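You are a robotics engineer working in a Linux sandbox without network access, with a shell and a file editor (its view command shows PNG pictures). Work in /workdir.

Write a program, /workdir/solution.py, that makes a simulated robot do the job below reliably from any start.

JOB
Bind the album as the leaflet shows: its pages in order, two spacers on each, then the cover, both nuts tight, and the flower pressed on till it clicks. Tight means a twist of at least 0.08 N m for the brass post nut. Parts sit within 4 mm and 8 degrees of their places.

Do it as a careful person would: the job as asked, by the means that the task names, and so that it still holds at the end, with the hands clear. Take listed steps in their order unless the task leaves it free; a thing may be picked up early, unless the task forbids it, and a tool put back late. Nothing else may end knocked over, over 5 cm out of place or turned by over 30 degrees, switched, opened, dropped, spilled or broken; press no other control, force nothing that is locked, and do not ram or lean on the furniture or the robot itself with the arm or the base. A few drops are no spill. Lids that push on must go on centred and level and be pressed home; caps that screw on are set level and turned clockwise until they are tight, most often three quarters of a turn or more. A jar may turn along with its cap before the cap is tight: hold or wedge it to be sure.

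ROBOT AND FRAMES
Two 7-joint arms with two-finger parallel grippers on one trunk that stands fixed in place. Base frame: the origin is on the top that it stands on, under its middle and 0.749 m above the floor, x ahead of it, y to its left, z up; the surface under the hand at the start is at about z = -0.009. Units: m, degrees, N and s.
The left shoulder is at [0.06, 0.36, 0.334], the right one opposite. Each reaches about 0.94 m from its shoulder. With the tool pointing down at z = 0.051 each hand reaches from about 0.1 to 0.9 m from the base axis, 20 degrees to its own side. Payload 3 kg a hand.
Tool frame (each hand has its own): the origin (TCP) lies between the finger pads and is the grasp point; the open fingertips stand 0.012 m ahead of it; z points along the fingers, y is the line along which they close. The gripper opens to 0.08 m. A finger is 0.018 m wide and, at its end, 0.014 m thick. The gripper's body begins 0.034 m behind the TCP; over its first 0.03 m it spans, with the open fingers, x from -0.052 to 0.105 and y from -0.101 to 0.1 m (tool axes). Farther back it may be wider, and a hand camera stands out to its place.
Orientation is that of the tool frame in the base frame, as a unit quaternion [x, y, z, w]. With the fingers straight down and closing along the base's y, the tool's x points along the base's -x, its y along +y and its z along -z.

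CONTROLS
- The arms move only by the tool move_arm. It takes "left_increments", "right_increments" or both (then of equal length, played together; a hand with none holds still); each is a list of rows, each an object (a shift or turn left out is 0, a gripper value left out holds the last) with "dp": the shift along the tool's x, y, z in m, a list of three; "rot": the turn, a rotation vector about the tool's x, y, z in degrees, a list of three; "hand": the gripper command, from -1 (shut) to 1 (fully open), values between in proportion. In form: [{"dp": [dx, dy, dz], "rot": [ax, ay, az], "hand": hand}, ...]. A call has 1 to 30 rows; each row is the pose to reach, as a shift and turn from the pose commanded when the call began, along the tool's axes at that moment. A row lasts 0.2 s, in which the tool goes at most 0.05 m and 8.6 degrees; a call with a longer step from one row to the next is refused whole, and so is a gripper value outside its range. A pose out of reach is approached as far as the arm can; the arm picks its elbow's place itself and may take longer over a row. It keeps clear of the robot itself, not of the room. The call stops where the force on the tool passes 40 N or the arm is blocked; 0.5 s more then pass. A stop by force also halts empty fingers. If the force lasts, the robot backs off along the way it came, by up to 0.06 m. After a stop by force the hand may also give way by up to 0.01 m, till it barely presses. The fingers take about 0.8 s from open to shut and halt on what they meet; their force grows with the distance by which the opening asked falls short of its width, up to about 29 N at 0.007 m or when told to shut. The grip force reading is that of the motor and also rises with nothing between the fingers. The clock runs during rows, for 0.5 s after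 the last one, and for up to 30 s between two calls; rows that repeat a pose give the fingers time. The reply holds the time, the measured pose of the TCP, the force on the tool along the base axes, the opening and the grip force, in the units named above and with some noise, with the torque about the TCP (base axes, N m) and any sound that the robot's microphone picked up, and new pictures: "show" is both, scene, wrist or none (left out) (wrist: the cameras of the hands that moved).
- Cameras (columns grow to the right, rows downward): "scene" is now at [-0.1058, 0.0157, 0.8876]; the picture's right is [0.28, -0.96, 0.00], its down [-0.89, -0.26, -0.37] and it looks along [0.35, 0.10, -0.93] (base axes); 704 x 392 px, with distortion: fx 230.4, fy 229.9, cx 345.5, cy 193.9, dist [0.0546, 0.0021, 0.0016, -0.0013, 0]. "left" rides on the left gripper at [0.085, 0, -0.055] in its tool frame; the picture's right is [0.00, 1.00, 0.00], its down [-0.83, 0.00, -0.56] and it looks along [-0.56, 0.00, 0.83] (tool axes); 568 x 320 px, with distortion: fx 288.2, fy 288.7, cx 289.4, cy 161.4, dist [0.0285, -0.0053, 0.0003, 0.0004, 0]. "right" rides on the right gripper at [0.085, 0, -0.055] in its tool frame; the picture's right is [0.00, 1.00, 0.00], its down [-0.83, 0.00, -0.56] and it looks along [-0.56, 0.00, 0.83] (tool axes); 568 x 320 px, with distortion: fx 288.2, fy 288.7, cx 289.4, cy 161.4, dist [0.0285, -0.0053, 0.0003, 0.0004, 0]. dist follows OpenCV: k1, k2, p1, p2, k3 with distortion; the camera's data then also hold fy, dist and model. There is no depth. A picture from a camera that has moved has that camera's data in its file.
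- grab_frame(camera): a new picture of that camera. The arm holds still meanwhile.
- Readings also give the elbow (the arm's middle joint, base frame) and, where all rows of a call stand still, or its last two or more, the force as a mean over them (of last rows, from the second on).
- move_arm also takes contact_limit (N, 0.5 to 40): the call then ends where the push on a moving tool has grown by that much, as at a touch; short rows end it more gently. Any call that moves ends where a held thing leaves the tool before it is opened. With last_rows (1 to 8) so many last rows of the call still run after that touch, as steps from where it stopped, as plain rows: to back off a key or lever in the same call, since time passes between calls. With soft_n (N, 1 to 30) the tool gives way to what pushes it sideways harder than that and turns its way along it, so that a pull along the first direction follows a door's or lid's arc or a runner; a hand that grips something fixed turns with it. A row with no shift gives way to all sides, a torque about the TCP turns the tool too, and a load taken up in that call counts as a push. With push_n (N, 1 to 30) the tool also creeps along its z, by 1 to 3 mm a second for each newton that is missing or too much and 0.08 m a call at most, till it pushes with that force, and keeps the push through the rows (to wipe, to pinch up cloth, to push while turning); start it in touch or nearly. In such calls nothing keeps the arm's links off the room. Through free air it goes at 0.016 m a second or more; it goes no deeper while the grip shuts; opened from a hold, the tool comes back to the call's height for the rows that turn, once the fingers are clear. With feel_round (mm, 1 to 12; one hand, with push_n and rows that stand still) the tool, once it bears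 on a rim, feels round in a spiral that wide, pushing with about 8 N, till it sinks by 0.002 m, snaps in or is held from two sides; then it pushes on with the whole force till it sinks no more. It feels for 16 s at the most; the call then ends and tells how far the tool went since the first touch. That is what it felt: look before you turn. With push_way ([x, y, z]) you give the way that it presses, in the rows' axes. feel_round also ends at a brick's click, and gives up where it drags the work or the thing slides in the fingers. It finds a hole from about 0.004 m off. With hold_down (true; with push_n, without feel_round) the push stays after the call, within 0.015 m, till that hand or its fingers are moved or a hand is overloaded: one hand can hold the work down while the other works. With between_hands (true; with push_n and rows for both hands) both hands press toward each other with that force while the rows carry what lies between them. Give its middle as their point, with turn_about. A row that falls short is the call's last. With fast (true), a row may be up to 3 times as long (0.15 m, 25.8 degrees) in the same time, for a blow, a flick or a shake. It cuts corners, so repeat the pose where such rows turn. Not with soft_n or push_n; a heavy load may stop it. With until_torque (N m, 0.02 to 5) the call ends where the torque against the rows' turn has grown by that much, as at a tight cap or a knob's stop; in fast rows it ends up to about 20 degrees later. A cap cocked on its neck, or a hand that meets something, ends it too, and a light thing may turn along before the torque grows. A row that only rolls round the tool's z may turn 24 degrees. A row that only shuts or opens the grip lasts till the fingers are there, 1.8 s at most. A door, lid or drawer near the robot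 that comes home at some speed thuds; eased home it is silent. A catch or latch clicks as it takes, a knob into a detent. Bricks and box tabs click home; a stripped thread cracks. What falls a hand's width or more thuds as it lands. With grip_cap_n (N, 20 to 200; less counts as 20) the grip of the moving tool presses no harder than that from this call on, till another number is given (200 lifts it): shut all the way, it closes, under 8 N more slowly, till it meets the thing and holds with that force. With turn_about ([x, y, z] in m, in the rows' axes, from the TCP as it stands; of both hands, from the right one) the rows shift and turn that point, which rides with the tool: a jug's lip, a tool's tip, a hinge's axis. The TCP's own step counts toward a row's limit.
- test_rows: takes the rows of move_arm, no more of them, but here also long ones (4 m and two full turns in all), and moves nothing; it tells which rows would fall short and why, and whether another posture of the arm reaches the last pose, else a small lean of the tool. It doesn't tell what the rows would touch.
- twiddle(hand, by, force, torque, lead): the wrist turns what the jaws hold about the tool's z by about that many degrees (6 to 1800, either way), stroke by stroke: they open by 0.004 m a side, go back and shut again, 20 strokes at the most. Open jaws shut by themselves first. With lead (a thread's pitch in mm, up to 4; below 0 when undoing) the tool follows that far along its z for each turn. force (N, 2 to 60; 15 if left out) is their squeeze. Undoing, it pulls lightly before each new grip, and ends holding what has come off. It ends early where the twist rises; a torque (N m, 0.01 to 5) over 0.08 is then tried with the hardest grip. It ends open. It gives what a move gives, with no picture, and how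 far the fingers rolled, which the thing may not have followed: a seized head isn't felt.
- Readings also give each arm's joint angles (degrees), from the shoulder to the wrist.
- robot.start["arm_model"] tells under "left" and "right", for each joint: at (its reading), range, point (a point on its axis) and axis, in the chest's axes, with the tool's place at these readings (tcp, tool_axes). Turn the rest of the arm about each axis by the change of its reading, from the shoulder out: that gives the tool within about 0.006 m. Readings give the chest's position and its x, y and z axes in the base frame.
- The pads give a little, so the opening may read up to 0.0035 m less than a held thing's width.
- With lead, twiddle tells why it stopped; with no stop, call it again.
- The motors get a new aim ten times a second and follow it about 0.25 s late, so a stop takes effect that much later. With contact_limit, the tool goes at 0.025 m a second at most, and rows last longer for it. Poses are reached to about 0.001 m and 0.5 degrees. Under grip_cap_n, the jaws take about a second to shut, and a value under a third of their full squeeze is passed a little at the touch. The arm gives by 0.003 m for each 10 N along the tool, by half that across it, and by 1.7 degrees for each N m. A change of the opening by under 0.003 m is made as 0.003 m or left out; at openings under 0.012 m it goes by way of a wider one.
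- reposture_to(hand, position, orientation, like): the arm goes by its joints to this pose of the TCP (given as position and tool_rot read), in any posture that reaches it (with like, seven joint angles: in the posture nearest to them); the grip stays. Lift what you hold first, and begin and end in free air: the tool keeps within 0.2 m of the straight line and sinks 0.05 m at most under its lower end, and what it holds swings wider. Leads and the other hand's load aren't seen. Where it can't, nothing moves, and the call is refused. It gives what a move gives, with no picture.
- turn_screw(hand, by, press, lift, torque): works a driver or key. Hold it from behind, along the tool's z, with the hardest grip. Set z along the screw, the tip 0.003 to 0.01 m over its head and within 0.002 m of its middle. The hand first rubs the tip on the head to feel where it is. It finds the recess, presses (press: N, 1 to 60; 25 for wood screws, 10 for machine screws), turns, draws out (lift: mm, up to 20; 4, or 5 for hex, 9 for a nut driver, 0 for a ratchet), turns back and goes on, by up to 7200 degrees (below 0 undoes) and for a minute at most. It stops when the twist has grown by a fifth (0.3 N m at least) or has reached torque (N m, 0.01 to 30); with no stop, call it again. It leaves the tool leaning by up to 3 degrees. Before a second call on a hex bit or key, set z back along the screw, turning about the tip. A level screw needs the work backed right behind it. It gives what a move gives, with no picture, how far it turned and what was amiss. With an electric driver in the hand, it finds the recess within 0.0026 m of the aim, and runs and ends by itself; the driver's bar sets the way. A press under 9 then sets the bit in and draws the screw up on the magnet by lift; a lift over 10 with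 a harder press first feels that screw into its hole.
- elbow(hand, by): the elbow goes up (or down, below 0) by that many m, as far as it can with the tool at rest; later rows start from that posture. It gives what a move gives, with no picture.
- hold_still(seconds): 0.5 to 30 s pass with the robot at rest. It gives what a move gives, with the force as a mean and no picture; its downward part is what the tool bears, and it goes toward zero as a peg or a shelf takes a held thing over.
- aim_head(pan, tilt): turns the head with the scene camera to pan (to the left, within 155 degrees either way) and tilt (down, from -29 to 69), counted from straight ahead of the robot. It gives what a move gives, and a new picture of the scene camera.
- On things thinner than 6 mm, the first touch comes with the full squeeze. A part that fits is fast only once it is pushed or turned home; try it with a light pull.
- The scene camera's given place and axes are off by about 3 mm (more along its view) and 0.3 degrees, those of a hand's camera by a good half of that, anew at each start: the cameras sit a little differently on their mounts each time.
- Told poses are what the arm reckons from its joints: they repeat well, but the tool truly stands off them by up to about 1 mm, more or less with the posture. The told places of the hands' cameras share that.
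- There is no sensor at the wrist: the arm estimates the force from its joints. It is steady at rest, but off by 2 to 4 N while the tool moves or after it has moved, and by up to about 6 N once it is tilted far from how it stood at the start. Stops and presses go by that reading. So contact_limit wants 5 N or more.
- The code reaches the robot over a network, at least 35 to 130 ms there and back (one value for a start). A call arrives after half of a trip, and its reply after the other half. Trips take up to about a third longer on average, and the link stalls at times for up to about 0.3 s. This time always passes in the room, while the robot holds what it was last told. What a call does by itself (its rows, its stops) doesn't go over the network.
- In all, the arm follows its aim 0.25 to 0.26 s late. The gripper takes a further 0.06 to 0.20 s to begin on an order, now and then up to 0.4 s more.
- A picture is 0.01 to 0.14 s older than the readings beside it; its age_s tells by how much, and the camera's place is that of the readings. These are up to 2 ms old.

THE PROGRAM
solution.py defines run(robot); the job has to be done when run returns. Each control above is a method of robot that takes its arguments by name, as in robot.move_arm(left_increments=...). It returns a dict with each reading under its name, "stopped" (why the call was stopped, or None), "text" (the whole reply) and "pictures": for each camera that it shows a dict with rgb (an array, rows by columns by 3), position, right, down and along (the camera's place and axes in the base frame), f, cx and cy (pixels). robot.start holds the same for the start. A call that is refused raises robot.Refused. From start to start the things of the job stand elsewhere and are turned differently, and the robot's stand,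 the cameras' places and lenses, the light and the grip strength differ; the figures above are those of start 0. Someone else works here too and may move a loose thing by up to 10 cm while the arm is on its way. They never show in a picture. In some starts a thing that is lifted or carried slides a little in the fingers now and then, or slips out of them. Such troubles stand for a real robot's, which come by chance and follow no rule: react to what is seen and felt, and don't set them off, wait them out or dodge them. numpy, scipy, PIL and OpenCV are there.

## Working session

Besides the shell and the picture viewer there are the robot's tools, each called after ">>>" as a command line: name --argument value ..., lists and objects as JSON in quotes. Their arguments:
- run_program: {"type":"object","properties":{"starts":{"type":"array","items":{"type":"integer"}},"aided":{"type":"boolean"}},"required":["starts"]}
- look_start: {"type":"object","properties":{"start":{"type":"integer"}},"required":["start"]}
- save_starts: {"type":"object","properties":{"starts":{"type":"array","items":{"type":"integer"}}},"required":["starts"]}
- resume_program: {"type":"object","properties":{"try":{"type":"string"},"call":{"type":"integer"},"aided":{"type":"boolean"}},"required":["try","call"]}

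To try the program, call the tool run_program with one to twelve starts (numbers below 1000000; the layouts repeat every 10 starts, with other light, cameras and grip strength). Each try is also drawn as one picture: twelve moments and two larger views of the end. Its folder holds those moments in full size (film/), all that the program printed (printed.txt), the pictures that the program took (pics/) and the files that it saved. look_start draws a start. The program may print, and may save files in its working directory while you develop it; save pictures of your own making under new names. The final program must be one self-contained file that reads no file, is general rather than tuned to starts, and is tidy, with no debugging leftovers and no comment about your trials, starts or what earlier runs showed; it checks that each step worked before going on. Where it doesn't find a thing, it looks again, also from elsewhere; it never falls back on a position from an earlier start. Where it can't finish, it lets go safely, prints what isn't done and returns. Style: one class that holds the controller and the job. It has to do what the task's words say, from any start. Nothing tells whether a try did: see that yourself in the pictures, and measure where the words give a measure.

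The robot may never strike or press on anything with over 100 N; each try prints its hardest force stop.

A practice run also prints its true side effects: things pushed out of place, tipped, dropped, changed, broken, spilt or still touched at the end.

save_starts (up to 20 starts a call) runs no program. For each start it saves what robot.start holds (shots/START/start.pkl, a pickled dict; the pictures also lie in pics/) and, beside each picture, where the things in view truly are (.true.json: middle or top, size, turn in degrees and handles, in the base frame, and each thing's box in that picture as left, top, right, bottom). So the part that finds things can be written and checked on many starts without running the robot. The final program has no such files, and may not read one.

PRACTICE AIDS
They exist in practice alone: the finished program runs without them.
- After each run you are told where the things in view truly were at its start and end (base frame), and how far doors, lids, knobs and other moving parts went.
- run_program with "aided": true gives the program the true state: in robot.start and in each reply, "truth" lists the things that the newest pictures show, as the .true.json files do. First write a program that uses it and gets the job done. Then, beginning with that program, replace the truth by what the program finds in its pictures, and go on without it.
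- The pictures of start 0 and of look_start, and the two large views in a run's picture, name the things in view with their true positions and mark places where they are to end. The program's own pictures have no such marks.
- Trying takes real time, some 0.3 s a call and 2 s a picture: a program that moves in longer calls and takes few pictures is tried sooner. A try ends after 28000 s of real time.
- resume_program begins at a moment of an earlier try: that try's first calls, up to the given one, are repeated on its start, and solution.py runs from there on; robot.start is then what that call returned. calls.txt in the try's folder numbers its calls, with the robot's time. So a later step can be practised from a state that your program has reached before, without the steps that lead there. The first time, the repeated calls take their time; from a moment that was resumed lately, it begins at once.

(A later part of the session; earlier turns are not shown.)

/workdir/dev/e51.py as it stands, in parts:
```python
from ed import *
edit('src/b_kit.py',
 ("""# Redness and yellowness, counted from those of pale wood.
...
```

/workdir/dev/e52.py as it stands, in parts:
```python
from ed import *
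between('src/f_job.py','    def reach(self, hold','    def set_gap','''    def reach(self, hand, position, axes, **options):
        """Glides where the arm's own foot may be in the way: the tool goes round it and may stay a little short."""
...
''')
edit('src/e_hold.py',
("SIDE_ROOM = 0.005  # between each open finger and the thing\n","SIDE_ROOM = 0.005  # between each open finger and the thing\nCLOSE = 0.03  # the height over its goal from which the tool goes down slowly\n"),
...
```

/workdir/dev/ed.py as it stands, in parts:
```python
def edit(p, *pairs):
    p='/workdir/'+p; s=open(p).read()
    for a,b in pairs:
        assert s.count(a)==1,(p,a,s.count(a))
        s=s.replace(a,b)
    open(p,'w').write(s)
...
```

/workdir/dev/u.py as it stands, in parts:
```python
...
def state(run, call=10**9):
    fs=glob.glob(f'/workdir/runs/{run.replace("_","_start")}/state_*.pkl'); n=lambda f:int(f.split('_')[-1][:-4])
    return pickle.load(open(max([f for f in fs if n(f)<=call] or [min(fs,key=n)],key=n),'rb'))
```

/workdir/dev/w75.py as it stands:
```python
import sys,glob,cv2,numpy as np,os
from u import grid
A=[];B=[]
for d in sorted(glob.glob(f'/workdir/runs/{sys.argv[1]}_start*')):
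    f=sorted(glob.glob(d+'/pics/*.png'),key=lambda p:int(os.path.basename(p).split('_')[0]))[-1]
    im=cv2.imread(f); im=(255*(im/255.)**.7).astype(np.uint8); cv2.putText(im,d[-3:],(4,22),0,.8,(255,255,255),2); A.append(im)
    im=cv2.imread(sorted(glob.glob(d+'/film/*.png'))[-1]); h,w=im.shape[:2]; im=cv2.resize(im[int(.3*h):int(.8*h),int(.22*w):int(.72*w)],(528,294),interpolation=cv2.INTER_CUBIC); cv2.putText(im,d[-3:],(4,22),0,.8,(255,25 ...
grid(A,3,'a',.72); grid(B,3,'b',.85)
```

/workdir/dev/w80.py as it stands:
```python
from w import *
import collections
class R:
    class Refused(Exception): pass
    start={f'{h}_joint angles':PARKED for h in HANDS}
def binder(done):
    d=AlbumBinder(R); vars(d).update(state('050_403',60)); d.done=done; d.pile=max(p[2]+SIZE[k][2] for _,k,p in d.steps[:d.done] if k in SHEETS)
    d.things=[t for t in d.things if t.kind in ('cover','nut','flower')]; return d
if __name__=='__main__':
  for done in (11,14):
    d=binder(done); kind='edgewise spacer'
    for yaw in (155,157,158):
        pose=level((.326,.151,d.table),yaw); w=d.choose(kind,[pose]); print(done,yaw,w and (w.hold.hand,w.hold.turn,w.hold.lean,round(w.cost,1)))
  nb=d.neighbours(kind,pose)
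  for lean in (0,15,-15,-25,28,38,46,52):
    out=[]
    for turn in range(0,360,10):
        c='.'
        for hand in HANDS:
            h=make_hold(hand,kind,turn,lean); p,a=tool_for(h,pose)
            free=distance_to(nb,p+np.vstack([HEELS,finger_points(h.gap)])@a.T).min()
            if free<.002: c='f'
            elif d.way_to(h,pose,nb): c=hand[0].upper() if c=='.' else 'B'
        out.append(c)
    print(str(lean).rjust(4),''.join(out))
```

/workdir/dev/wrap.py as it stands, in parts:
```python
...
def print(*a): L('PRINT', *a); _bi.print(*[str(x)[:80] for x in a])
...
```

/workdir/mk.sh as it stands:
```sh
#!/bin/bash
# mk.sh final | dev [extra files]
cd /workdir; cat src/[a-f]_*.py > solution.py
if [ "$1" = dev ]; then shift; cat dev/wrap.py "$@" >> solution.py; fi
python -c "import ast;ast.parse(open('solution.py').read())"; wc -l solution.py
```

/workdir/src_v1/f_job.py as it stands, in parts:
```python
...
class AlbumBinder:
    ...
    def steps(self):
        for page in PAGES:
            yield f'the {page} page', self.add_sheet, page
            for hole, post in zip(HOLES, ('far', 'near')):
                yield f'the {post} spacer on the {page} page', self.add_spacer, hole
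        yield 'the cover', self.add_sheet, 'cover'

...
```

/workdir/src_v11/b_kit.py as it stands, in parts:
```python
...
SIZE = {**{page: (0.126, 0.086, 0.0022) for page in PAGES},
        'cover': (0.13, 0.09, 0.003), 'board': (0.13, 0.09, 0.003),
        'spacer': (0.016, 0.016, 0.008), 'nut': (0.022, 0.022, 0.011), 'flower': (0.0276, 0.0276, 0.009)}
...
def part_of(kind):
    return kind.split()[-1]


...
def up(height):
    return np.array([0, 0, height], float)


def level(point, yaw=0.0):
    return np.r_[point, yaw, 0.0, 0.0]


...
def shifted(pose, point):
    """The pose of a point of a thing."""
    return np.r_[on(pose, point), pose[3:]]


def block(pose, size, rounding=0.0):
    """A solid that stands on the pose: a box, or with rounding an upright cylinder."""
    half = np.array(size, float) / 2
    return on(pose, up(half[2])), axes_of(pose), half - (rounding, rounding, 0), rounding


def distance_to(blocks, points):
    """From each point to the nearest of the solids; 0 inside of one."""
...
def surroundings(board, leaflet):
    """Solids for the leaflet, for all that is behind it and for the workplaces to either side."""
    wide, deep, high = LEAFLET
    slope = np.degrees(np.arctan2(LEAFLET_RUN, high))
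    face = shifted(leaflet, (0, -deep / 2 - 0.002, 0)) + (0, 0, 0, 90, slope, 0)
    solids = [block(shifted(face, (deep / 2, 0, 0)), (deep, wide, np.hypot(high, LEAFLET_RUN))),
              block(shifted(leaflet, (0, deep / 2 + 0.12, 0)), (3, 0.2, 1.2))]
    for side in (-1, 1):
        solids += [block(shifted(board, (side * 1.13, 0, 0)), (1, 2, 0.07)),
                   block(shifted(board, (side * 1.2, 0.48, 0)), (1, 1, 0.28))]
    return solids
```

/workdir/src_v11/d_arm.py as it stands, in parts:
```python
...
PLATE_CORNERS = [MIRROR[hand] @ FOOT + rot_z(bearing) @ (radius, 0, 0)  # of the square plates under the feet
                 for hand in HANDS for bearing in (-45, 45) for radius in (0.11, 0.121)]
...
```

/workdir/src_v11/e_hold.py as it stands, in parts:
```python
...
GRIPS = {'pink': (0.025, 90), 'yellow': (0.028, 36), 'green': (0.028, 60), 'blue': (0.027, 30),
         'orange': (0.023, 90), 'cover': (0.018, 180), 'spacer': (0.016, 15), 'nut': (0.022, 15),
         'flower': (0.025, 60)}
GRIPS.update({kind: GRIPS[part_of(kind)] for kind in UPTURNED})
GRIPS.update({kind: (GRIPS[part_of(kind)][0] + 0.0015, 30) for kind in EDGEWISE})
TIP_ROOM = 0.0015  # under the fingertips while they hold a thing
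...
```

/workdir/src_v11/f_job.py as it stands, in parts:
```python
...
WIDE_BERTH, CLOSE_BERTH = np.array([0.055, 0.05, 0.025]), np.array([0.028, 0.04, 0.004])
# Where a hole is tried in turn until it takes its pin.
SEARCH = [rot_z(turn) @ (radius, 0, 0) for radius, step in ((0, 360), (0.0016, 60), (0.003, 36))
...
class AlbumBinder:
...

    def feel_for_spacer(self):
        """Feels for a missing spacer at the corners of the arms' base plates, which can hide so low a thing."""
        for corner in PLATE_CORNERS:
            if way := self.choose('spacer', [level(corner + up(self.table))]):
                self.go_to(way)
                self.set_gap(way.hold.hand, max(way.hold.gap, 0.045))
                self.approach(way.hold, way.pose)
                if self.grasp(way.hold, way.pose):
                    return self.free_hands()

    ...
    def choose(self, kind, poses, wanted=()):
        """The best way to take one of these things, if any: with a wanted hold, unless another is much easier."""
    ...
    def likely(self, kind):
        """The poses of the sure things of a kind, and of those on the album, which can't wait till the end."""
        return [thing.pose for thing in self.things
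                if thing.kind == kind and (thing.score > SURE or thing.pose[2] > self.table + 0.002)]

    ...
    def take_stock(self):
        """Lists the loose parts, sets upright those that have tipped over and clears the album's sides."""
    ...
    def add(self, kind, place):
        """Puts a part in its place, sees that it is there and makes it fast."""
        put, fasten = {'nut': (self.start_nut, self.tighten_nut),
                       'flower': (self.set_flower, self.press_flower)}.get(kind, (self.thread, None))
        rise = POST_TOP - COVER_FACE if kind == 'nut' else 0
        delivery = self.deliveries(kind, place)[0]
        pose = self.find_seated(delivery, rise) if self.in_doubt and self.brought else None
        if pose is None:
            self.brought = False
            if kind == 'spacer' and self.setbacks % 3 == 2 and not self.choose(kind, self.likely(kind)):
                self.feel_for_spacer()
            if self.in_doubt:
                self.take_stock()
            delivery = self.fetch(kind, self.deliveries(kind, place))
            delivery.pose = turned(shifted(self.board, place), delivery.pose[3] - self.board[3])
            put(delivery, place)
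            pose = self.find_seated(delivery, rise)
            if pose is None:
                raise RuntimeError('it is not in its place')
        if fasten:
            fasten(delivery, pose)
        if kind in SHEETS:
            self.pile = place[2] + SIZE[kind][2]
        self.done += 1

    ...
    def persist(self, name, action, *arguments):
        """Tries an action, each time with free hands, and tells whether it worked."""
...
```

```bash
cd /workdir && python - <<'E'
import sys; sys.path.insert(0,'dev')
from ed import *
edit('src/e_hold.py',("(GRIPS[part_of(kind)][0] + 0.0015, 30)","(GRIPS[part_of(kind)][0] + 0.0015, 10)"))
edit('src/b_kit.py',
 ("""              block(shifted(leaflet, (0, deep / 2 + 0.12, 0)), (3, 0.2, 1.2))]
""","""              block(shifted(leaflet, (0, deep / 2 + 0.12, 0)), (3, 0.2, 1.2)),
              block(shifted(board, (0.558, -0.005, 0)), (0.02, 0.19, 0.012))]  # the next kit's row of brass caps
"""))
edit('src/f_job.py',
 ("""            if way := self.choose('spacer', [level(corner + up(self.table))]):
""","""            place = corner + up(self.table)
            if distance_to(self.room, place) > 0.1 and (way := self.choose('spacer', [level(place)])):
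"""),
 ("""            if kind == 'spacer' and self.setbacks % 3 == 2 and not self.choose(kind, self.likely(kind)):
""","""            if kind == 'spacer' and self.setbacks % 3 == 2 and not self.sees_spacer():
"""),
 ("""    def feel_for_spacer(self):
""","""    def sees_spacer(self):
        return bool(self.likely('edgewise spacer') or self.choose('spacer', self.likely('spacer')))

    def feel_for_spacer(self):
"""))
E
./mk.sh final; ls -t dev/x*.py | head -3; cat $(ls -t dev/x*.py | head -1) | cut -c1-200 | head -20; cd dev; OMP_NUM_THREADS=1 python w80.py | head -6;  (OMP_NUM_THREADS=1 python mock.py 0 1 2 3 4 > m1.txt 2>&1 & OMP_NUM_THREADS=1 python mock.py 5 6 7 8 9 > m2.txt 2>&1; wait); cat m1.txt m2.txt | sed 's/\[[^]]*\]//g' | awk '/^L/{printf "%s %s:",$1,$2; for(i=7;i<=NF;i++) if($i ~ /\//) printf " %s",$i; print ""; next}{printf "%s ",$0}'
```

```text
1610 solution.py
dev/x7.py
dev/x5.py
dev/x1.py
def experiment(d):
    d.unfold(); d.survey()
    if abs(d.board[1] - .434) < .01:
        d.feel_table()
        try: d.feel_for_spacer(); print('RESULT', [mm(t.pose)[:2] for t in d.things][-1], d.things[-1].score)
        except RuntimeError as e: print('RESULT', e)
        d.free_hands()
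11 155 ('right', 70, -25, 2.5)
11 157 ('right', 70, -15, 2.3)
11 158 ('right', 70, -15, 2.3)
14 155 ('right', 70, -25, 2.5)
14 157 ('right', 70, -15, 2.6)
14 158 ('right', 70, -15, 2.6)
The album is bound. L 0: yel:l288/55(1.5) blu:l240/46(0.3) spa:r/-15(0.5) ora:l90/15(0.2) spa:l/38(0.2) spa:r/38(0.2)
The album is bound. L 1: spa:r/28(0.1) blu:r210/-15(0.1) spa:r/28(0.3) spa:r/28(0.4) spa:r/38(0.8) spa:r/28(2.6) nut:r/28(0.2) flo:r/-25(0.6)
The album is bound. L 2: yel:l/28(0.4) blu:l60/28(0.4) spa:l/52(2.7) nut:l/-15(0.0) flo:l/-15(0.3)
The album is bound. L 3: yel:l/28(0.3) spa:l/46(0.9) spa:r/-15(0.8) spa:l/38(4.6) flo:r/52(0.8)
The album is bound. L 4: spa:l/28(0.8) spa:l/15(0.5) yel:l216/55(2.0) spa:l/55(3.6) ora:l270/15(0.2) nut:l/-15(0.4) nut:l/46(1.4)
The album is bound. L 5: spa:r/15(0.0) blu:l/38(0.3) spa:l/-15(0.5) spa:l/-15(0.4) spa:r/52(0.8) nut:r/38(0.2)
The album is bound. L 6: spa:l/28(2.9) yel:l216/52(0.5) spa:r/-15(0.8) spa:l/15(0.8) spa:l/38(0.9) spa:l/52(1.7)
The album is bound. L 7: yel:l216/52(0.5) blu:l330/28(0.1) spa:l/-15(0.5) ora:r/-15(0.8) spa:l/-15(0.8) spa:l/38(0.4)
The album is bound. L 8: gre:r180/15(0.2) spa:r/28(0.1) spa:r/38(0.1) spa:r/38(0.2) ora:l180/38(0.4) spa:l/-15(1.0) spa:r/38(0.4) cov:r/38(0.3) nut:r/15(0.1) nut:r/52(3.7)
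The album is bound. L 9: pin:r90/-15(0.5) spa:r/38(1.1) spa:l/-15(0.6) spa:r/28(0.4) spa:r/28(0.1) spa:r/46(0.4) nut:r/28(0.4) nut:r/28(1.0) flo:r/15(0.0)
```

```bash
cd /workdir && cp src_v11/b_kit.py src/b_kit.py && python - <<'E'
import sys; sys.path.insert(0,'dev')
from ed import *
edit('src/f_job.py',
 ("distance_to(self.room, place) > 0.1 and","distance_to(self.room, place) > BLIND_BERTH and"),
 ("# Where a hole is tried in turn","BLIND_BERTH = 0.17  # from other workplaces, for a hand that feels for what it can't see\n# Where a hole is tried in turn"))
E
cd dev && OMP_NUM_THREADS=1 python - <<'E'
from w import *
for run in ('050_403','048_126','048_294'):
    s=state(run,60); print(run,[round(float(distance_to(s['room'],c+up(s['table']))),2) for c in PLATE_CORNERS])
s=state('050_403',600); lit=lambda a:np.asarray(a).round(5).tolist()
open('x8.py','w').write(f'''
def experiment(d):
    d.table = -0.0072; d.board = np.array({lit(np.r_[s['board'][:2],-.0072,s['board'][3:]])})
    d.room = [(np.array(a), np.array(b), np.array(c), r) for a, b, c, r in {[(lit(a),lit(b),lit(c),r) for a,b,c,r in s['room']]}]
    d.done = 14; d.pile = d.steps[12][2][2] + SIZE['pink'][2]
    d.setbacks = 0; d.take_stock(); print('STOCK', [t.kind for t in d.things])
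    d.feel_for_spacer(); print('FELT', d.hold)
    print('RESULT', d.persist(d.steps[14][0], d.add, *d.steps[14][1:]))
''')
E
cd .. && ./mk.sh dev dev/x8.py
```

```text
050_403 [0.26, 0.26, 0.37, 0.37, 0.0, 0.0, 0.08, 0.09]
048_126 [0.26, 0.26, 0.37, 0.36, 0.0, 0.0, 0.0, 0.0]
048_294 [0.26, 0.26, 0.37, 0.36, 0.0, 0.0, 0.11, 0.12]
1682 solution.py
```

>>> resume_program --try "055_start523" --call 755 --aided true

```text
start 523: the program ran to its end; ended at 1850 s after 348 calls; force stops 0; side effects: none; picture: runs/056_start523/film.png
truly, at the start (base frame, m): pink album page middle [0.495, 0.648, -0.002], turned 13.0 degrees; brown spacer middle [0.381, 0.362, -0.003], turned -61.0 degrees; yellow album page middle [0.239, 0.438, -0.002], turned 19.0 degrees; green album page middle [0.401, -0.19, -0.002], turned 13.0 degrees; blue album page middle [0.303, 0.666, -0.002], turned 18.0 degrees; orange album page middle [0.445, 0.448, -0.002], turned -93.0 degrees; brown spacer middle [0.438, 0.163, -0.003], turned -104.0 degrees; teal front cover middle [0.354, 0.063, -0.001], turned 61.0 degrees; brass post nut middle [0.209, -0.126, -0.001], turned 34.0 degrees; brass post nut middle [0.257, -0.171, -0.001], turned 96.0 degrees; white flower middle [0.149, -0.251, -0.002], turned -100.0 degrees; teal back board middle [0.341, 0.248, 0.03], turned -96.0 degrees; album leaflet middle [0.595, 0.229, 0.126], turned -94.0 degrees
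truly, at the end (base frame, m): pink album page middle [0.341, 0.248, 0.007], turned -96.0 degrees; brown spacer middle [0.321, 0.302, 0.048], turned -107.0 degrees; yellow album page middle [0.342, 0.249, 0.017], turned -96.0 degrees; green album page middle [0.341, 0.249, 0.027], turned -96.0 degrees; brown spacer middle [0.373, 0.297, 0.048], turned 131.0 degrees; blue album page middle [0.341, 0.248, 0.037], turned -97.0 degrees; orange album page middle [0.341, 0.249, 0.048], turned -96.0 degrees; teal front cover middle [0.353, 0.063, -0.001], turned 62.0 degrees; brass post nut middle [0.209, -0.126, -0.001], turned 34.0 degrees; brass post nut middle [0.257, -0.171, -0.001], turned 96.0 degrees; white flower middle [0.149, -0.251, -0.002], turned -100.0 degrees; teal back board middle [0.341, 0.248, 0.03], turned -96.0 degrees; album leaflet middle [0.595, 0.229, 0.126], turned -94.0 degrees
STOCK ['cover', 'nut', 'flower', 'nut', 'spacer']
FELT None
Trouble with the near spacer on the orange page: the fingers did not get the spa
Trouble with the near spacer on the orange page: the spacer slipped out of the f
RESULT True
```

```bash
cd /workdir && ./mk.sh final && grep -h "^PICK\|^TIP\|^SET_DOWN\|^PRINT\|thing.*spacer" $(ls -dt runs/*_start523 | head -1)/log.txt | cut -c1-150
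```

```text
1610 solution.py
    thing spacer [325.45 152.09  -7.2    0.     0.     0.  ] 0.91
PRINT STOCK ['cover', 'nut', 'flower', 'nut', 'spacer']
PRINT FELT None
PICK right spacer turn 0 lean -15 [325.45 152.09  -7.13  90.     0.     0.  ] cost 2.41 [call 92 t 1415.7 cpu 36]
PRINT Trouble with the near spacer on the orange page: the fingers did not get the spacer
    thing edgewise spacer [326.22 153.29  -7.18   2.14   0.     0.  ] 0.92
TIP_OVER edgewise spacer [call 138 t 1475.4 cpu 87]
PICK right edgewise spacer turn 280 lean -25 [326.22 153.29  -7.18   2.14   0.     0.  ] cost 2.39 [call 138 t 1475.4 cpu 88]
SET_DOWN  [call 150 t 1522.1 cpu 88]
PICK right edgewise spacer turn 180 lean 0 [250.    98.53  -7.13 270.     0.     0.  ] cost 0.00 [call 158 t 1535.7 cpu 88]
SET_DOWN  [call 168 t 1549.7 cpu 89]
    thing spacer [234.59  80.57  -7.18   0.     0.     0.  ] 1.00
PICK right spacer turn 0 lean 0 [234.59  80.57  -7.18  90.     0.     0.  ] cost 0.00 [call 209 t 1605.3 cpu 120]
PRINT Trouble with the near spacer on the orange page: the spacer slipped out of the fingers
    thing spacer [233.34  85.86  -7.19   0.     0.     0.  ] 1.00
PICK right spacer turn 0 lean 0 [233.34  85.86  -7.19  15.     0.     0.  ] cost 0.00 [call 313 t 1780.7 cpu 157]
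PRINT RESULT True
```

```bash
cd /workdir && ./mk.sh final && rm -rf src_v12 && cp -r src src_v12 && diff final_055.py solution.py; awk 'length > 120' solution.py | wc -l; grep -c "dev only\|open(" solution.py
```

```text
1610 solution.py
723c723
< GRIPS.update({kind: (GRIPS[part_of(kind)][0] + 0.0015, 30) for kind in EDGEWISE})
---
> GRIPS.update({kind: (GRIPS[part_of(kind)][0] + 0.0015, 10) for kind in EDGEWISE})
774a775
> BLIND_BERTH = 0.17  # from other workplaces, for a hand that feels for what it can't see
1300a1302,1304
>     def sees_spacer(self):
>         return bool(self.likely('edgewise spacer') or self.choose('spacer', self.likely('spacer')))
> 
1304c1308,1309
<             if way := self.choose('spacer', [level(corner + up(self.table))]):
---
>             place = corner + up(self.table)
>             if distance_to(self.room, place) > BLIND_BERTH and (way := self.choose('spacer', [level(place)])):
1546c1551
<             if kind == 'spacer' and self.setbacks % 3 == 2 and not self.choose(kind, self.likely(kind)):
---
>             if kind == 'spacer' and self.setbacks % 3 == 2 and not self.sees_spacer():
0
0
```

>>> run_program --starts '[640,641,642,643,644,645,646,647,648,649,653,656]'

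```text
start 640: the program ran to its end; ended at 1405 s after 823 calls; force stops 0; side effects: none; picture: runs/057_start640/film.png
truly, at the start (base frame, m): pink album page middle [0.278, 0.577, 0.005], turned 65.0 degrees; brown spacer middle [0.421, -0.13, 0.004], turned -53.0 degrees; yellow album page middle [0.06, 0.2, 0.005], turned -101.0 degrees; brown spacer middle [0.14, 0.038, 0.004], turned -141.0 degrees; brown spacer middle [0.378, 0.125, 0.004], turned 160.0 degrees; green album page middle [0.327, -0.25, 0.005], turned -69.0 degrees; brown spacer middle [0.467, -0.258, 0.004], turned -125.0 degrees; brown spacer middle [0.278, -0.091, 0.004], turned -110.0 degrees; blue album page middle [0.045, 0.534, 0.005], turned -39.0 degrees; brown spacer middle [0.541, -0.113, 0.004], turned 91.0 degrees; brown spacer middle [0.176, -0.023, 0.004], turned -68.0 degrees; orange album page middle [0.331, 0.295, 0.005], turned 100.0 degrees; brown spacer middle [0.124, -0.103, 0.004], turned -141.0 degrees; brown spacer middle [0.202, -0.288, 0.004], turned 111.0 degrees; teal front cover middle [0.367, -0.029, 0.005], turned 85.0 degrees; brass post nut middle [0.225, -0.165, 0.005], turned 142.0 degrees
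truly, at the end (base frame, m): pink album page middle [0.256, 0.134, 0.014], turned -83.0 degrees; yellow album page middle [0.256, 0.135, 0.024], turned -83.0 degrees; green album page middle [0.256, 0.135, 0.034], turned -83.0 degrees; blue album page middle [0.256, 0.135, 0.044], turned -83.0 degrees; orange album page middle [0.257, 0.135, 0.054], turned -83.0 degrees; teal front cover middle [0.257, 0.134, 0.065], turned -83.0 degrees; brass post nut middle [0.224, 0.183, 0.07], turned -174.0 degrees; brass post nut middle [0.276, 0.189, 0.07], turned 27.0 degrees; white flower middle [0.242, 0.092, 0.067], turned -24.0 degrees; white glazed frame middle [0.333, -0.574, 0.006], turned -83.0 degrees; teal shadow case middle [0.361, -0.83, 0.03], turned -84.0 degrees
Trouble with the near spacer on the green page: the spacer has slid in the fingers
The album is bound.

start 641: the program ran to its end; ended at 1541 s after 915 calls; force stops 0; side effects: none; picture: runs/057_start641/film.png
truly, at the start (base frame, m): pink album page middle [0.557, 0.224, 0.002], turned 154.0 degrees; brown spacer middle [0.251, 0.052, 0.001], turned -9.0 degrees; yellow album page middle [0.369, 0.123, 0.002], turned -73.0 degrees; brown spacer middle [0.205, -0.224, 0.001], turned 19.0 degrees; green album page middle [0.463, -0.444, 0.002], turned 105.0 degrees; brown spacer middle [0.445, -0.11, 0.001], turned 9.0 degrees; brown spacer middle [0.493, -0.331, 0.001], turned -4.0 degrees; blue album page middle [0.283, 0.328, 0.002], turned -62.0 degrees; brown spacer middle [0.368, -0.482, 0.001], turned -176.0 degrees; orange album page middle [0.2, -0.021, 0.002], turned -2.0 degrees; brown spacer middle [0.37, -0.162, 0.001], turned -33.0 degrees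; teal front cover middle [0.37, -0.267, 0.002], turned -116.0 degrees; brass post nut middle [0.242, -0.31, 0.002], turned 106.0 degrees; brass post nut middle [0.165, -0.1, 0.002], turned -136.0 degrees; white flower middle [0.272, -0.464, 0.001], turned -106.0 degrees; album leaflet middle [0.582, -0.095, 0.129], turned -97.0 degrees
truly, at the end (base frame, m): pink album page middle [0.344, -0.066, 0.011], turned -93.0 degrees; brown spacer middle [0.321, -0.013, 0.042], turned -13.0 degrees; yellow album page middle [0.345, -0.066, 0.021], turned -92.0 degrees; brown spacer middle [0.321, -0.013, 0.032], turned -125.0 degrees; green album page middle [0.345, -0.066, 0.031], turned -92.0 degrees; brown spacer middle [0.321, -0.013, 0.022], turned -123.0 degrees; blue album page middle [0.345, -0.066, 0.041], turned -92.0 degrees; brown spacer middle [0.373, -0.015, 0.032], turned 95.0 degrees; orange album page middle [0.344, -0.066, 0.051], turned -94.0 degrees; brown spacer middle [0.373, -0.015, 0.042], turned -50.0 degrees; teal front cover middle [0.345, -0.066, 0.062], turned -93.0 degrees; brass post nut middle [0.321, -0.012, 0.067], turned -22.0 degrees; brass post nut middle [0.373, -0.016, 0.067], turned -99.0 degrees; white flower middle [0.323, -0.105, 0.064], turned -34.0 degrees; brass corner cap middle [0.275, -0.621, 0.002], turned -94.0 degrees; brass corner cap middle [0.33, -0.625, 0.002], turned -94.0 degrees
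Trouble with the orange page: it is not in its place
The album is bound.

start 642: the program ran to its end; ended at 1404 s after 818 calls; force stops 0; side effects: none; picture: runs/057_start642/film.png
truly, at the start (base frame, m): pink album page middle [0.419, 0.423, -0.004], turned -133.0 degrees; brown spacer middle [0.43, 0.162, -0.005], turned -176.0 degrees; brown spacer middle [0.427, -0.118, -0.005], turned -143.0 degrees; yellow album page middle [0.252, 0.336, -0.004], turned 9.0 degrees; brown spacer middle [0.279, 0.036, -0.005], turned 86.0 degrees; brown spacer middle [0.246, -0.062, -0.005], turned 82.0 degrees; green album page middle [0.351, -0.273, -0.004], turned 141.0 degrees; brown spacer middle [0.134, 0.038, -0.005], turned -64.0 degrees; brown spacer middle [0.258, -0.157, -0.005], turned 113.0 degrees; blue album page middle [0.256, 0.47, -0.004], turned 90.0 degrees; brown spacer middle [0.166, 0.077, -0.005], turned -111.0 degrees; brown spacer middle [0.226, -0.028, -0.005], turned -66.0 degrees; orange album page middle [0.11, 0.179, -0.004], turned -126.0 degrees; brown spacer middle [0.463, -0.166, -0.005], turned 27.0 degrees; teal front cover middle [0.372, -0.012, -0.003], turned -83.0 degrees; brass post nut middle [0.338, -0.129, -0.003], turned 97.0 degrees
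truly, at the end (base frame, m): pink album page middle [0.318, 0.17, 0.005], turned -89.0 degrees; yellow album page middle [0.317, 0.17, 0.015], turned -89.0 degrees; green album page middle [0.318, 0.171, 0.025], turned -89.0 degrees; blue album page middle [0.318, 0.171, 0.035], turned -88.0 degrees; orange album page middle [0.318, 0.171, 0.045], turned -89.0 degrees; teal front cover middle [0.318, 0.171, 0.056], turned -88.0 degrees; brass post nut middle [0.343, 0.223, 0.061], turned -46.0 degrees; brass post nut middle [0.291, 0.221, 0.061], turned -71.0 degrees; white flower middle [0.299, 0.13, 0.058], turned -148.0 degrees; teal shadow case middle [0.343, -0.8, 0.021], turned -89.0 degrees; white glazed frame middle [0.337, -0.542, -0.003], turned -88.0 degrees
Trouble with the yellow page: the yellow is no longer where it was
The album is bound.

start 643: the program ran to its end; ended at 1995 s after 1122 calls; force stops 1, the hardest at 40 N; side effects: none; picture: runs/057_start643/film.png
truly, at the start (base frame, m): pink album page middle [0.495, 0.648, -0.001], turned 13.0 degrees; brown spacer middle [0.381, 0.362, -0.003], turned -61.0 degrees; brown spacer middle [0.148, 0.255, -0.003], turned 115.0 degrees; brown spacer middle [0.233, 0.138, -0.003], turned 118.0 degrees; brown spacer middle [0.091, 0.117, -0.003], turned 53.0 degrees; green album page middle [0.401, -0.19, -0.001], turned 13.0 degrees; brown spacer middle [0.199, 0.313, -0.003], turned 134.0 degrees; brown spacer middle [0.259, -0.106, -0.003], turned -160.0 degrees; blue album page middle [0.303, 0.666, -0.001], turned 18.0 degrees; brown spacer middle [0.193, 0.248, -0.003], turned -106.0 degrees; brown spacer middle [0.294, -0.13, -0.003], turned 29.0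 degrees; orange album page middle [0.445, 0.448, -0.001], turned -93.0 degrees; brown spacer middle [0.227, -0.062, -0.003], turned 66.0 degrees; teal front cover middle [0.354, 0.063, -0.001], turned 61.0 degrees; brass post nut middle [0.209, -0.126, -0.001], turned 34.0 degrees; brass post nut middle [0.257, -0.171, -0.001], turned 96.0 degrees
truly, at the end (base frame, m): pink album page middle [0.341, 0.248, 0.007], turned -97.0 degrees; yellow album page middle [0.341, 0.249, 0.017], turned -95.0 degrees; green album page middle [0.342, 0.249, 0.028], turned -95.0 degrees; blue album page middle [0.342, 0.249, 0.038], turned -96.0 degrees; orange album page middle [0.342, 0.249, 0.048], turned -96.0 degrees; teal front cover middle [0.342, 0.249, 0.058], turned -96.0 degrees; brass post nut middle [0.321, 0.303, 0.063], turned -19.0 degrees; brass post nut middle [0.373, 0.298, 0.063], turned 77.0 degrees; white flower middle [0.318, 0.212, 0.061], turned 24.0 degrees; teal shadow case middle [0.232, -0.715, 0.024], turned -96.0 degrees; shadow box leaflet middle [0.475, -0.743, 0.126], turned -96.0 degrees; white glazed frame middle [0.261, -0.459, -0.001], turned -95.0 degrees
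Trouble with the far spacer on the pink page: the spacer slipped out of the fingers
Trouble with the near spacer on the yellow page: the spacer is no longer where it was
Trouble with the far spacer on the orange page: the spacer has slid in the fingers
Trouble with the near spacer on the orange page: no spacer is within reach
Trouble with the near spacer on the orange page: no spacer is within reach
Trouble with the near nut: the nut has slid in the fingers
The album is bound.

start 644: the program ran to its end; ended at 1411 s after 806 calls; force stops 0; side effects: none; picture: runs/057_start644/film.png
truly, at the start (base frame, m): pink album page middle [0.521, 0.648, 0.0], turned -137.0 degrees; brown spacer middle [0.286, -0.02, -0.001], turned -108.0 degrees; green album page middle [0.537, -0.149, 0.0], turned 161.0 degrees; orange album page middle [0.341, 0.494, 0.0], turned -88.0 degrees; brown spacer middle [0.28, -0.059, -0.001], turned -169.0 degrees; teal front cover middle [0.392, 0.031, 0.0], turned -81.0 degrees; brass post nut middle [0.136, -0.179, 0.0], turned 79.0 degrees; brass post nut middle [0.184, 0.302, 0.0], turned 5.0 degrees; white flower middle [0.34, -0.249, -0.001], turned 49.0 degrees; album leaflet middle [0.612, 0.297, 0.127], turned -87.0 degrees; teal back board middle [0.351, 0.243, 0.032], turned -90.0 degrees
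truly, at the end (base frame, m): pink album page middle [0.351, 0.243, 0.009], turned -89.0 degrees; yellow album page middle [0.352, 0.243, 0.019], turned -89.0 degrees; green album page middle [0.352, 0.244, 0.029], turned -89.0 degrees; blue album page middle [0.352, 0.243, 0.039], turned -89.0 degrees; orange album page middle [0.353, 0.243, 0.049], turned -89.0 degrees; teal front cover middle [0.352, 0.243, 0.06], turned -89.0 degrees; brass post nut middle [0.377, 0.295, 0.064], turned 94.0 degrees; brass post nut middle [0.325, 0.295, 0.064], turned -1.0 degrees; white flower middle [0.333, 0.203, 0.062], turned 31.0 degrees; teal shadow case middle [0.353, -0.727, 0.025], turned -90.0 degrees; white glazed frame middle [0.353, -0.469, 0.001], turned -89.0 degrees
The album is bound.

start 645: the program ran to its end; ended at 1364 s after 804 calls; force stops 0; side effects: none; picture: runs/057_start645/film.png
truly, at the start (base frame, m): pink album page middle [0.451, 0.35, -0.001], turned 75.0 degrees; brown spacer middle [0.127, -0.195, -0.002], turned -159.0 degrees; brown spacer middle [0.461, -0.023, -0.002], turned 10.0 degrees; yellow album page middle [0.284, 0.134, -0.001], turned -85.0 degrees; brown spacer middle [0.1, -0.035, -0.002], turned 95.0 degrees; green album page middle [0.434, -0.38, -0.001], turned 105.0 degrees; blue album page middle [0.261, 0.414, -0.001], turned 33.0 degrees; brown spacer middle [0.178, -0.206, -0.002], turned 160.0 degrees; orange album page middle [0.419, 0.132, -0.001], turned -92.0 degrees; brown spacer middle [0.435, -0.202, -0.002], turned -30.0 degrees; teal front cover middle [0.203, -0.01, -0.001], turned 1.0 degrees; brass post nut middle [0.373, -0.277, -0.001], turned 84.0 degrees;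 white flower middle [0.391, -0.23, -0.002], turned -155.0 degrees; album leaflet middle [0.599, -0.077, 0.127], turned -91.0 degrees; teal back board middle [0.347, -0.047, 0.031], turned -91.0 degrees
truly, at the end (base frame, m): pink album page middle [0.347, -0.047, 0.008], turned -91.0 degrees; brown spacer middle [0.321, 0.006, 0.039], turned 112.0 degrees; yellow album page middle [0.347, -0.046, 0.018], turned -91.0 degrees; green album page middle [0.347, -0.046, 0.028], turned -90.0 degrees; brown spacer middle [0.322, 0.005, 0.029], turned -116.0 degrees; blue album page middle [0.348, -0.046, 0.038], turned -90.0 degrees; brown spacer middle [0.373, 0.005, 0.039], turned 79.0 degrees; orange album page middle [0.347, -0.047, 0.048], turned -91.0 degrees; teal front cover middle [0.348, -0.047, 0.059], turned -90.0 degrees; brass post nut middle [0.374, 0.005, 0.064], turned 112.0 degrees; brass post nut middle [0.322, 0.005, 0.064], turned 2.0 degrees; white flower middle [0.328, -0.087, 0.061], turned 30.0 degrees; brass corner cap middle [0.312, -0.604, -0.001], turned -91.0 degrees; white glazed frame middle [0.34, -0.759, 0.0], turned -90.0 degrees; brass corner cap middle [0.367, -0.605, -0.001], turned -91.0 degrees; brass corner cap middle [0.422, -0.605, -0.001], turned -91.0 degrees
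Trouble with the first look: the spacer is no longer where it was
The album is bound.

start 646: the program ran to its end; ended at 1760 s after 1035 calls; force stops 0; side effects: none; picture: runs/057_start646/film.png
truly, at the start (base frame, m): pink album page middle [0.414, 0.601, -0.004], turned -153.0 degrees; brown spacer middle [0.384, 0.331, -0.005], turned -46.0 degrees; yellow album page middle [0.194, 0.456, -0.004], turned -107.0 degrees; brown spacer middle [0.295, 0.293, -0.005], turned -97.0 degrees; brown spacer middle [0.344, 0.124, -0.005], turned -153.0 degrees; green album page middle [0.421, -0.052, -0.004], turned 177.0 degrees; brown spacer middle [0.345, 0.296, -0.005], turned 135.0 degrees; brown spacer middle [0.303, 0.527, -0.005], turned -56.0 degrees; blue album page middle [0.277, 0.776, -0.004], turned -113.0 degrees; brown spacer middle [0.299, 0.093, -0.005], turned -163.0 degrees; brown spacer middle [0.447, 0.43, -0.005], turned 45.0 degrees; orange album page middle [0.207, 0.606, -0.004], turned 3.0 degrees; brown spacer middle [0.262, 0.199, -0.005], turned 20.0 degrees; teal front cover middle [0.429, 0.228, -0.004], turned -87.0 degrees; brass post nut middle [0.162, 0.004, -0.004], turned 67.0 degrees; brass post nut middle [0.561, 0.127, -0.004], turned 37.0 degrees
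truly, at the end (base frame, m): pink album page middle [0.366, 0.435, 0.005], turned -92.0 degrees; yellow album page middle [0.366, 0.434, 0.015], turned -92.0 degrees; green album page middle [0.366, 0.435, 0.025], turned -92.0 degrees; blue album page middle [0.366, 0.435, 0.035], turned -92.0 degrees; orange album page middle [0.366, 0.435, 0.045], turned -92.0 degrees; teal front cover middle [0.366, 0.435, 0.056], turned -91.0 degrees; brass post nut middle [0.342, 0.487, 0.061], turned 23.0 degrees; brass post nut middle [0.394, 0.486, 0.061], turned -105.0 degrees; white flower middle [0.345, 0.396, 0.058], turned 28.0 degrees; long white divider middle [0.23, -0.783, 0.005], turned -92.0 degrees; short pink divider middle [0.264, -0.784, 0.005], turned -92.0 degrees; divider holder middle [0.281, -0.784, -0.004], turned -92.0 degrees; teal shadow case middle [0.341, -0.536, 0.021], turned -92.0 degrees
Trouble with the near spacer on the orange page: no spacer is within reach
Trouble with the near spacer on the orange page: no spacer is within reach
Trouble with the near spacer on the orange page: no spacer is within reach
Trouble with the near spacer on the orange page: no spacer is within reach
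Trouble with the near spacer on the orange page: no spacer is within reach
The album is bound.

start 647: the program ran to its end; ended at 1331 s after 779 calls; force stops 0; side effects: none; picture: runs/057_start647/film.png
truly, at the start (base frame, m): pink album page middle [0.447, 0.544, 0.002], turned -55.0 degrees; brown spacer middle [0.427, 0.205, 0.001], turned 129.0 degrees; brown spacer middle [0.077, 0.191, 0.001], turned -122.0 degrees; yellow album page middle [0.24, 0.325, 0.002], turned -170.0 degrees; brown spacer middle [0.298, -0.14, 0.001], turned 153.0 degrees; brown spacer middle [0.47, -0.124, 0.001], turned 43.0 degrees; green album page middle [0.412, -0.256, 0.002], turned -158.0 degrees; brown spacer middle [0.44, 0.123, 0.001], turned -132.0 degrees; brown spacer middle [0.109, -0.064, 0.001], turned -154.0 degrees; brown spacer middle [0.201, -0.068, 0.001], turned -108.0 degrees; brown spacer middle [0.088, -0.187, 0.001], turned 95.0 degrees; orange album page middle [0.185, 0.151, 0.002], turned 105.0 degrees; brown spacer middle [0.13, -0.021, 0.001], turned 25.0 degrees; brown spacer middle [0.298, -0.234, 0.001], turned -7.0 degrees; teal front cover middle [0.371, -0.011, 0.002], turned -95.0 degrees; brass post nut middle [0.274, -0.039, 0.002], turned -18.0 degrees
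truly, at the end (base frame, m): pink album page middle [0.327, 0.15, 0.011], turned -86.0 degrees; yellow album page middle [0.326, 0.15, 0.021], turned -87.0 degrees; green album page middle [0.326, 0.15, 0.031], turned -87.0 degrees; blue album page middle [0.325, 0.15, 0.041], turned -87.0 degrees; brown spacer middle [0.297, 0.2, 0.042], turned -11.0 degrees; orange album page middle [0.325, 0.15, 0.051], turned -87.0 degrees; brown spacer middle [0.348, 0.204, 0.042], turned 97.0 degrees; teal front cover middle [0.326, 0.15, 0.062], turned -87.0 degrees; brass post nut middle [0.349, 0.203, 0.067], turned 59.0 degrees; brass post nut middle [0.297, 0.2, 0.067], turned 140.0 degrees; white flower middle [0.309, 0.109, 0.064], turned 154.0 degrees; white glazed frame middle [0.367, -0.562, 0.003], turned -86.0 degrees; teal shadow case middle [0.383, -0.819, 0.027], turned -87.0 degrees
Trouble with the near spacer on the yellow page: the fingers did not get the spacer
The album is bound.

start 648: the program ran to its end; ended at 1559 s after 934 calls; force stops 0; side effects: none; picture: runs/057_start648/film.png
truly, at the start (base frame, m): pink album page middle [0.482, 0.176, 0.0], turned 55.0 degrees; brown spacer middle [0.206, -0.283, -0.001], turned -86.0 degrees; yellow album page middle [0.072, -0.156, 0.0], turned 3.0 degrees; brown spacer middle [0.454, -0.084, -0.001], turned -22.0 degrees; brown spacer middle [0.482, -0.16, -0.001], turned -119.0 degrees; green album page middle [0.383, -0.48, 0.0], turned 155.0 degrees; blue album page middle [0.259, 0.082, 0.0], turned 1.0 degrees; brown spacer middle [0.242, -0.38, -0.001], turned 147.0 degrees; orange album page middle [0.279, 0.288, 0.0], turned 153.0 degrees; brown spacer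 middle [0.49, -0.209, -0.001], turned 86.0 degrees; teal front cover middle [0.36, -0.328, 0.001], turned -9.0 degrees; brass post nut middle [0.273, -0.556, 0.001], turned -175.0 degrees; white flower middle [0.393, -0.624, 0.0], turned -59.0 degrees; album leaflet middle [0.615, -0.165, 0.128], turned -88.0 degrees; teal back board middle [0.342, -0.152, 0.033], turned -88.0 degrees
truly, at the end (base frame, m): pink album page middle [0.343, -0.153, 0.009], turned -88.0 degrees; yellow album page middle [0.344, -0.153, 0.019], turned -88.0 degrees; green album page middle [0.343, -0.153, 0.029], turned -88.0 degrees; blue album page middle [0.343, -0.152, 0.039], turned -88.0 degrees; orange album page middle [0.344, -0.152, 0.05], turned -88.0 degrees; teal front cover middle [0.344, -0.152, 0.06], turned -87.0 degrees; brass post nut middle [0.367, -0.1, 0.065], turned -57.0 degrees; brass post nut middle [0.315, -0.102, 0.065], turned -34.0 degrees; white flower middle [0.326, -0.193, 0.063], turned 32.0 degrees; ink caddy leaflet middle [0.417, 0.821, 0.128], turned -88.0 degrees; brass corner cap middle [0.277, -0.713, 0.001], turned -88.0 degrees; brass corner cap middle [0.332, -0.711, 0.001], turned -88.0 degrees; brass corner cap middle [0.387, -0.709, 0.001], turned -88.0 degrees; brass corner cap middle [0.442, -0.707, 0.001], turned -88.0 degrees; white glazed frame middle [0.367, -0.864, 0.001], turned -87.0 degrees
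Trouble with the far spacer on the green page: the spacer slipped out of the fingers
Trouble with the flower: the flower has slid in the fingers
The album is bound.

start 649: the program ran to its end; ended at 1491 s after 867 calls; force stops 1, the hardest at 40 N; side effects: none; picture: runs/057_start649/film.png
truly, at the start (base frame, m): pink album page middle [0.487, 0.185, -0.001], turned -21.0 degrees; yellow album page middle [0.13, -0.061, -0.001], turned 1.0 degrees; green album page middle [0.549, -0.513, -0.001], turned 72.0 degrees; brown spacer middle [0.311, -0.29, -0.002], turned 136.0 degrees; brown spacer middle [0.363, -0.519, -0.002], turned 175.0 degrees; blue album page middle [0.199, 0.121, -0.001], turned -169.0 degrees; orange album page middle [0.368, 0.017, -0.001], turned 73.0 degrees; brown spacer middle [0.414, -0.155, -0.002], turned 172.0 degrees; teal front cover middle [0.392, -0.357, -0.001], turned -88.0 degrees; brass post nut middle [0.276, -0.351, -0.001], turned 29.0 degrees; brass post nut middle [0.505, -0.379, -0.001], turned -111.0 degrees; album leaflet middle [0.567, -0.116, 0.126], turned -89.0 degrees; teal back board middle [0.323, -0.176, 0.031], turned -86.0 degrees; brass corner cap middle [0.384, -0.731, -0.001], turned -86.0 degrees; brass corner cap middle [0.329, -0.735, -0.001], turned -86.0 degrees; brass corner cap middle [0.439, -0.727, -0.001], turned -86.0 degrees
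truly, at the end (base frame, m): pink album page middle [0.324, -0.177, 0.008], turned -86.0 degrees; yellow album page middle [0.325, -0.176, 0.018], turned -85.0 degrees; green album page middle [0.325, -0.176, 0.028], turned -85.0 degrees; blue album page middle [0.325, -0.176, 0.038], turned -85.0 degrees; orange album page middle [0.325, -0.176, 0.048], turned -85.0 degrees; teal front cover middle [0.325, -0.176, 0.059], turned -85.0 degrees; brass post nut middle [0.294, -0.126, 0.064], turned 117.0 degrees; brass post nut middle [0.346, -0.123, 0.064], turned -70.0 degrees; white flower middle [0.308, -0.218, 0.061], turned -147.0 degrees; ink caddy leaflet middle [0.367, 0.799, 0.126], turned -86.0 degrees; brass corner cap middle [0.274, -0.738, -0.001], turned -86.0 degrees; brass corner cap middle [0.329, -0.735, -0.001], turned -86.0 degrees; brass corner cap middle [0.384, -0.731, -0.001], turned -86.0 degrees; brass corner cap middle [0.439, -0.727, -0.001], turned -86.0 degrees
The album is bound.

start 653: the program ran to its end; ended at 1555 s after 857 calls; force stops 0; side effects: none; picture: runs/057_start653/film.png
truly, at the start (base frame, m): pink album page middle [0.495, 0.648, -0.004], turned 13.0 degrees; brown spacer middle [0.381, 0.362, -0.005], turned -61.0 degrees; brown spacer middle [0.148, 0.255, -0.005], turned 115.0 degrees; yellow album page middle [0.239, 0.438, -0.004], turned 19.0 degrees; brown spacer middle [0.233, 0.138, -0.005], turned 118.0 degrees; brown spacer middle [0.091, 0.117, -0.005], turned 53.0 degrees; green album page middle [0.401, -0.19, -0.004], turned 13.0 degrees; brown spacer middle [0.199, 0.313, -0.005], turned 134.0 degrees; brown spacer middle [0.259, -0.106, -0.005], turned -160.0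 degrees; blue album page middle [0.303, 0.666, -0.004], turned 18.0 degrees; brown spacer middle [0.193, 0.248, -0.005], turned -106.0 degrees; brown spacer middle [0.294, -0.13, -0.005], turned 29.0 degrees; orange album page middle [0.445, 0.448, -0.004], turned -93.0 degrees; brown spacer middle [0.227, -0.062, -0.005], turned 66.0 degrees; brown spacer middle [0.438, 0.163, -0.005], turned -104.0 degrees; teal front cover middle [0.354, 0.063, -0.003], turned 61.0 degrees
truly, at the end (base frame, m): pink album page middle [0.342, 0.249, 0.005], turned -96.0 degrees; yellow album page middle [0.343, 0.249, 0.015], turned -95.0 degrees; green album page middle [0.342, 0.249, 0.025], turned -96.0 degrees; blue album page middle [0.343, 0.249, 0.035], turned -95.0 degrees; teal front cover middle [0.342, 0.249, 0.056], turned -96.0 degrees; brass post nut middle [0.321, 0.304, 0.061], turned 76.0 degrees; brass post nut middle [0.373, 0.298, 0.061], turned -107.0 degrees; white flower middle [0.318, 0.211, 0.058], turned 23.0 degrees; teal shadow case middle [0.232, -0.715, 0.021], turned -96.0 degrees; shadow box leaflet middle [0.475, -0.743, 0.124], turned -96.0 degrees; white glazed frame middle [0.261, -0.459, -0.003], turned -95.0 degrees
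Trouble with the near spacer on the yellow page: the spacer is no longer where it was
The album is bound.

start 656: the program ran to its end; ended at 1769 s after 1044 calls; force stops 2, the hardest at 40 N; side effects: none; picture: runs/057_start656/film.png
truly, at the start (base frame, m): pink album page middle [0.414, 0.601, -0.002], turned -153.0 degrees; brown spacer middle [0.384, 0.331, -0.003], turned -46.0 degrees; green album page middle [0.421, -0.052, -0.002], turned 177.0 degrees; brown spacer middle [0.447, 0.43, -0.003], turned 45.0 degrees; teal front cover middle [0.429, 0.228, -0.002], turned -87.0 degrees; brass post nut middle [0.162, 0.004, -0.002], turned 67.0 degrees; brass post nut middle [0.561, 0.127, -0.002], turned 37.0 degrees; white flower middle [0.392, 0.094, -0.003], turned 15.0 degrees; album leaflet middle [0.601, 0.463, 0.125], turned -92.0 degrees; teal back board middle [0.366, 0.434, 0.03], turned -92.0 degrees; brass corner cap middle [0.432, -0.126, -0.002], turned -92.0 degrees; brass corner cap middle [0.377, -0.125, -0.002], turned -92.0 degrees; brass corner cap middle [0.322, -0.123, -0.002], turned -92.0 degrees; brass corner cap middle [0.267, -0.122, -0.002], turned -92.0 degrees; white glazed frame middle [0.348, -0.278, -0.001], turned -91.0 degrees
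truly, at the end (base frame, m): pink album page middle [0.367, 0.433, 0.007], turned -91.0 degrees; yellow album page middle [0.367, 0.434, 0.017], turned -91.0 degrees; green album page middle [0.366, 0.434, 0.027], turned -91.0 degrees; blue album page middle [0.367, 0.435, 0.037], turned -91.0 degrees; orange album page middle [0.366, 0.434, 0.047], turned -91.0 degrees; teal front cover middle [0.367, 0.434, 0.057], turned -91.0 degrees; brass post nut middle [0.342, 0.486, 0.062], turned -124.0 degrees; brass post nut middle [0.394, 0.485, 0.062], turned -108.0 degrees; white flower middle [0.346, 0.394, 0.06], turned 149.0 degrees; long white divider middle [0.23, -0.783, 0.007], turned -92.0 degrees; short pink divider middle [0.264, -0.784, 0.007], turned -92.0 degrees; divider holder middle [0.281, -0.784, -0.002], turned -92.0 degrees; teal shadow case middle [0.341, -0.536, 0.023], turned -92.0 degrees
Trouble with the near spacer on the pink page: the spacer slipped out of the fingers
Trouble with the near spacer on the green page: the spacer slipped out of the fingers
Trouble with the near spacer on the orange page: no spacer is within reach
Trouble with the near spacer on the orange page: no spacer is within reach
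The album is bound.
```

```bash
cd /workdir/dev && python w75.py 057; cd /workdir; ls runs | grep '^057'; cmp solution.py runs/057_start640/solution.py && echo same; ls -la v/a.png v/b.png
```

```text
057_start640
057_start641
057_start642
057_start643
057_start644
057_start645
057_start646
057_start647
057_start648
057_start649
057_start653
057_start656
same
-rw-r--r-- 1 agent agent 1418532 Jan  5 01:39 v/a.png
-rw-r--r-- 1 agent agent 1595510 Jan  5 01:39 v/b.png
```

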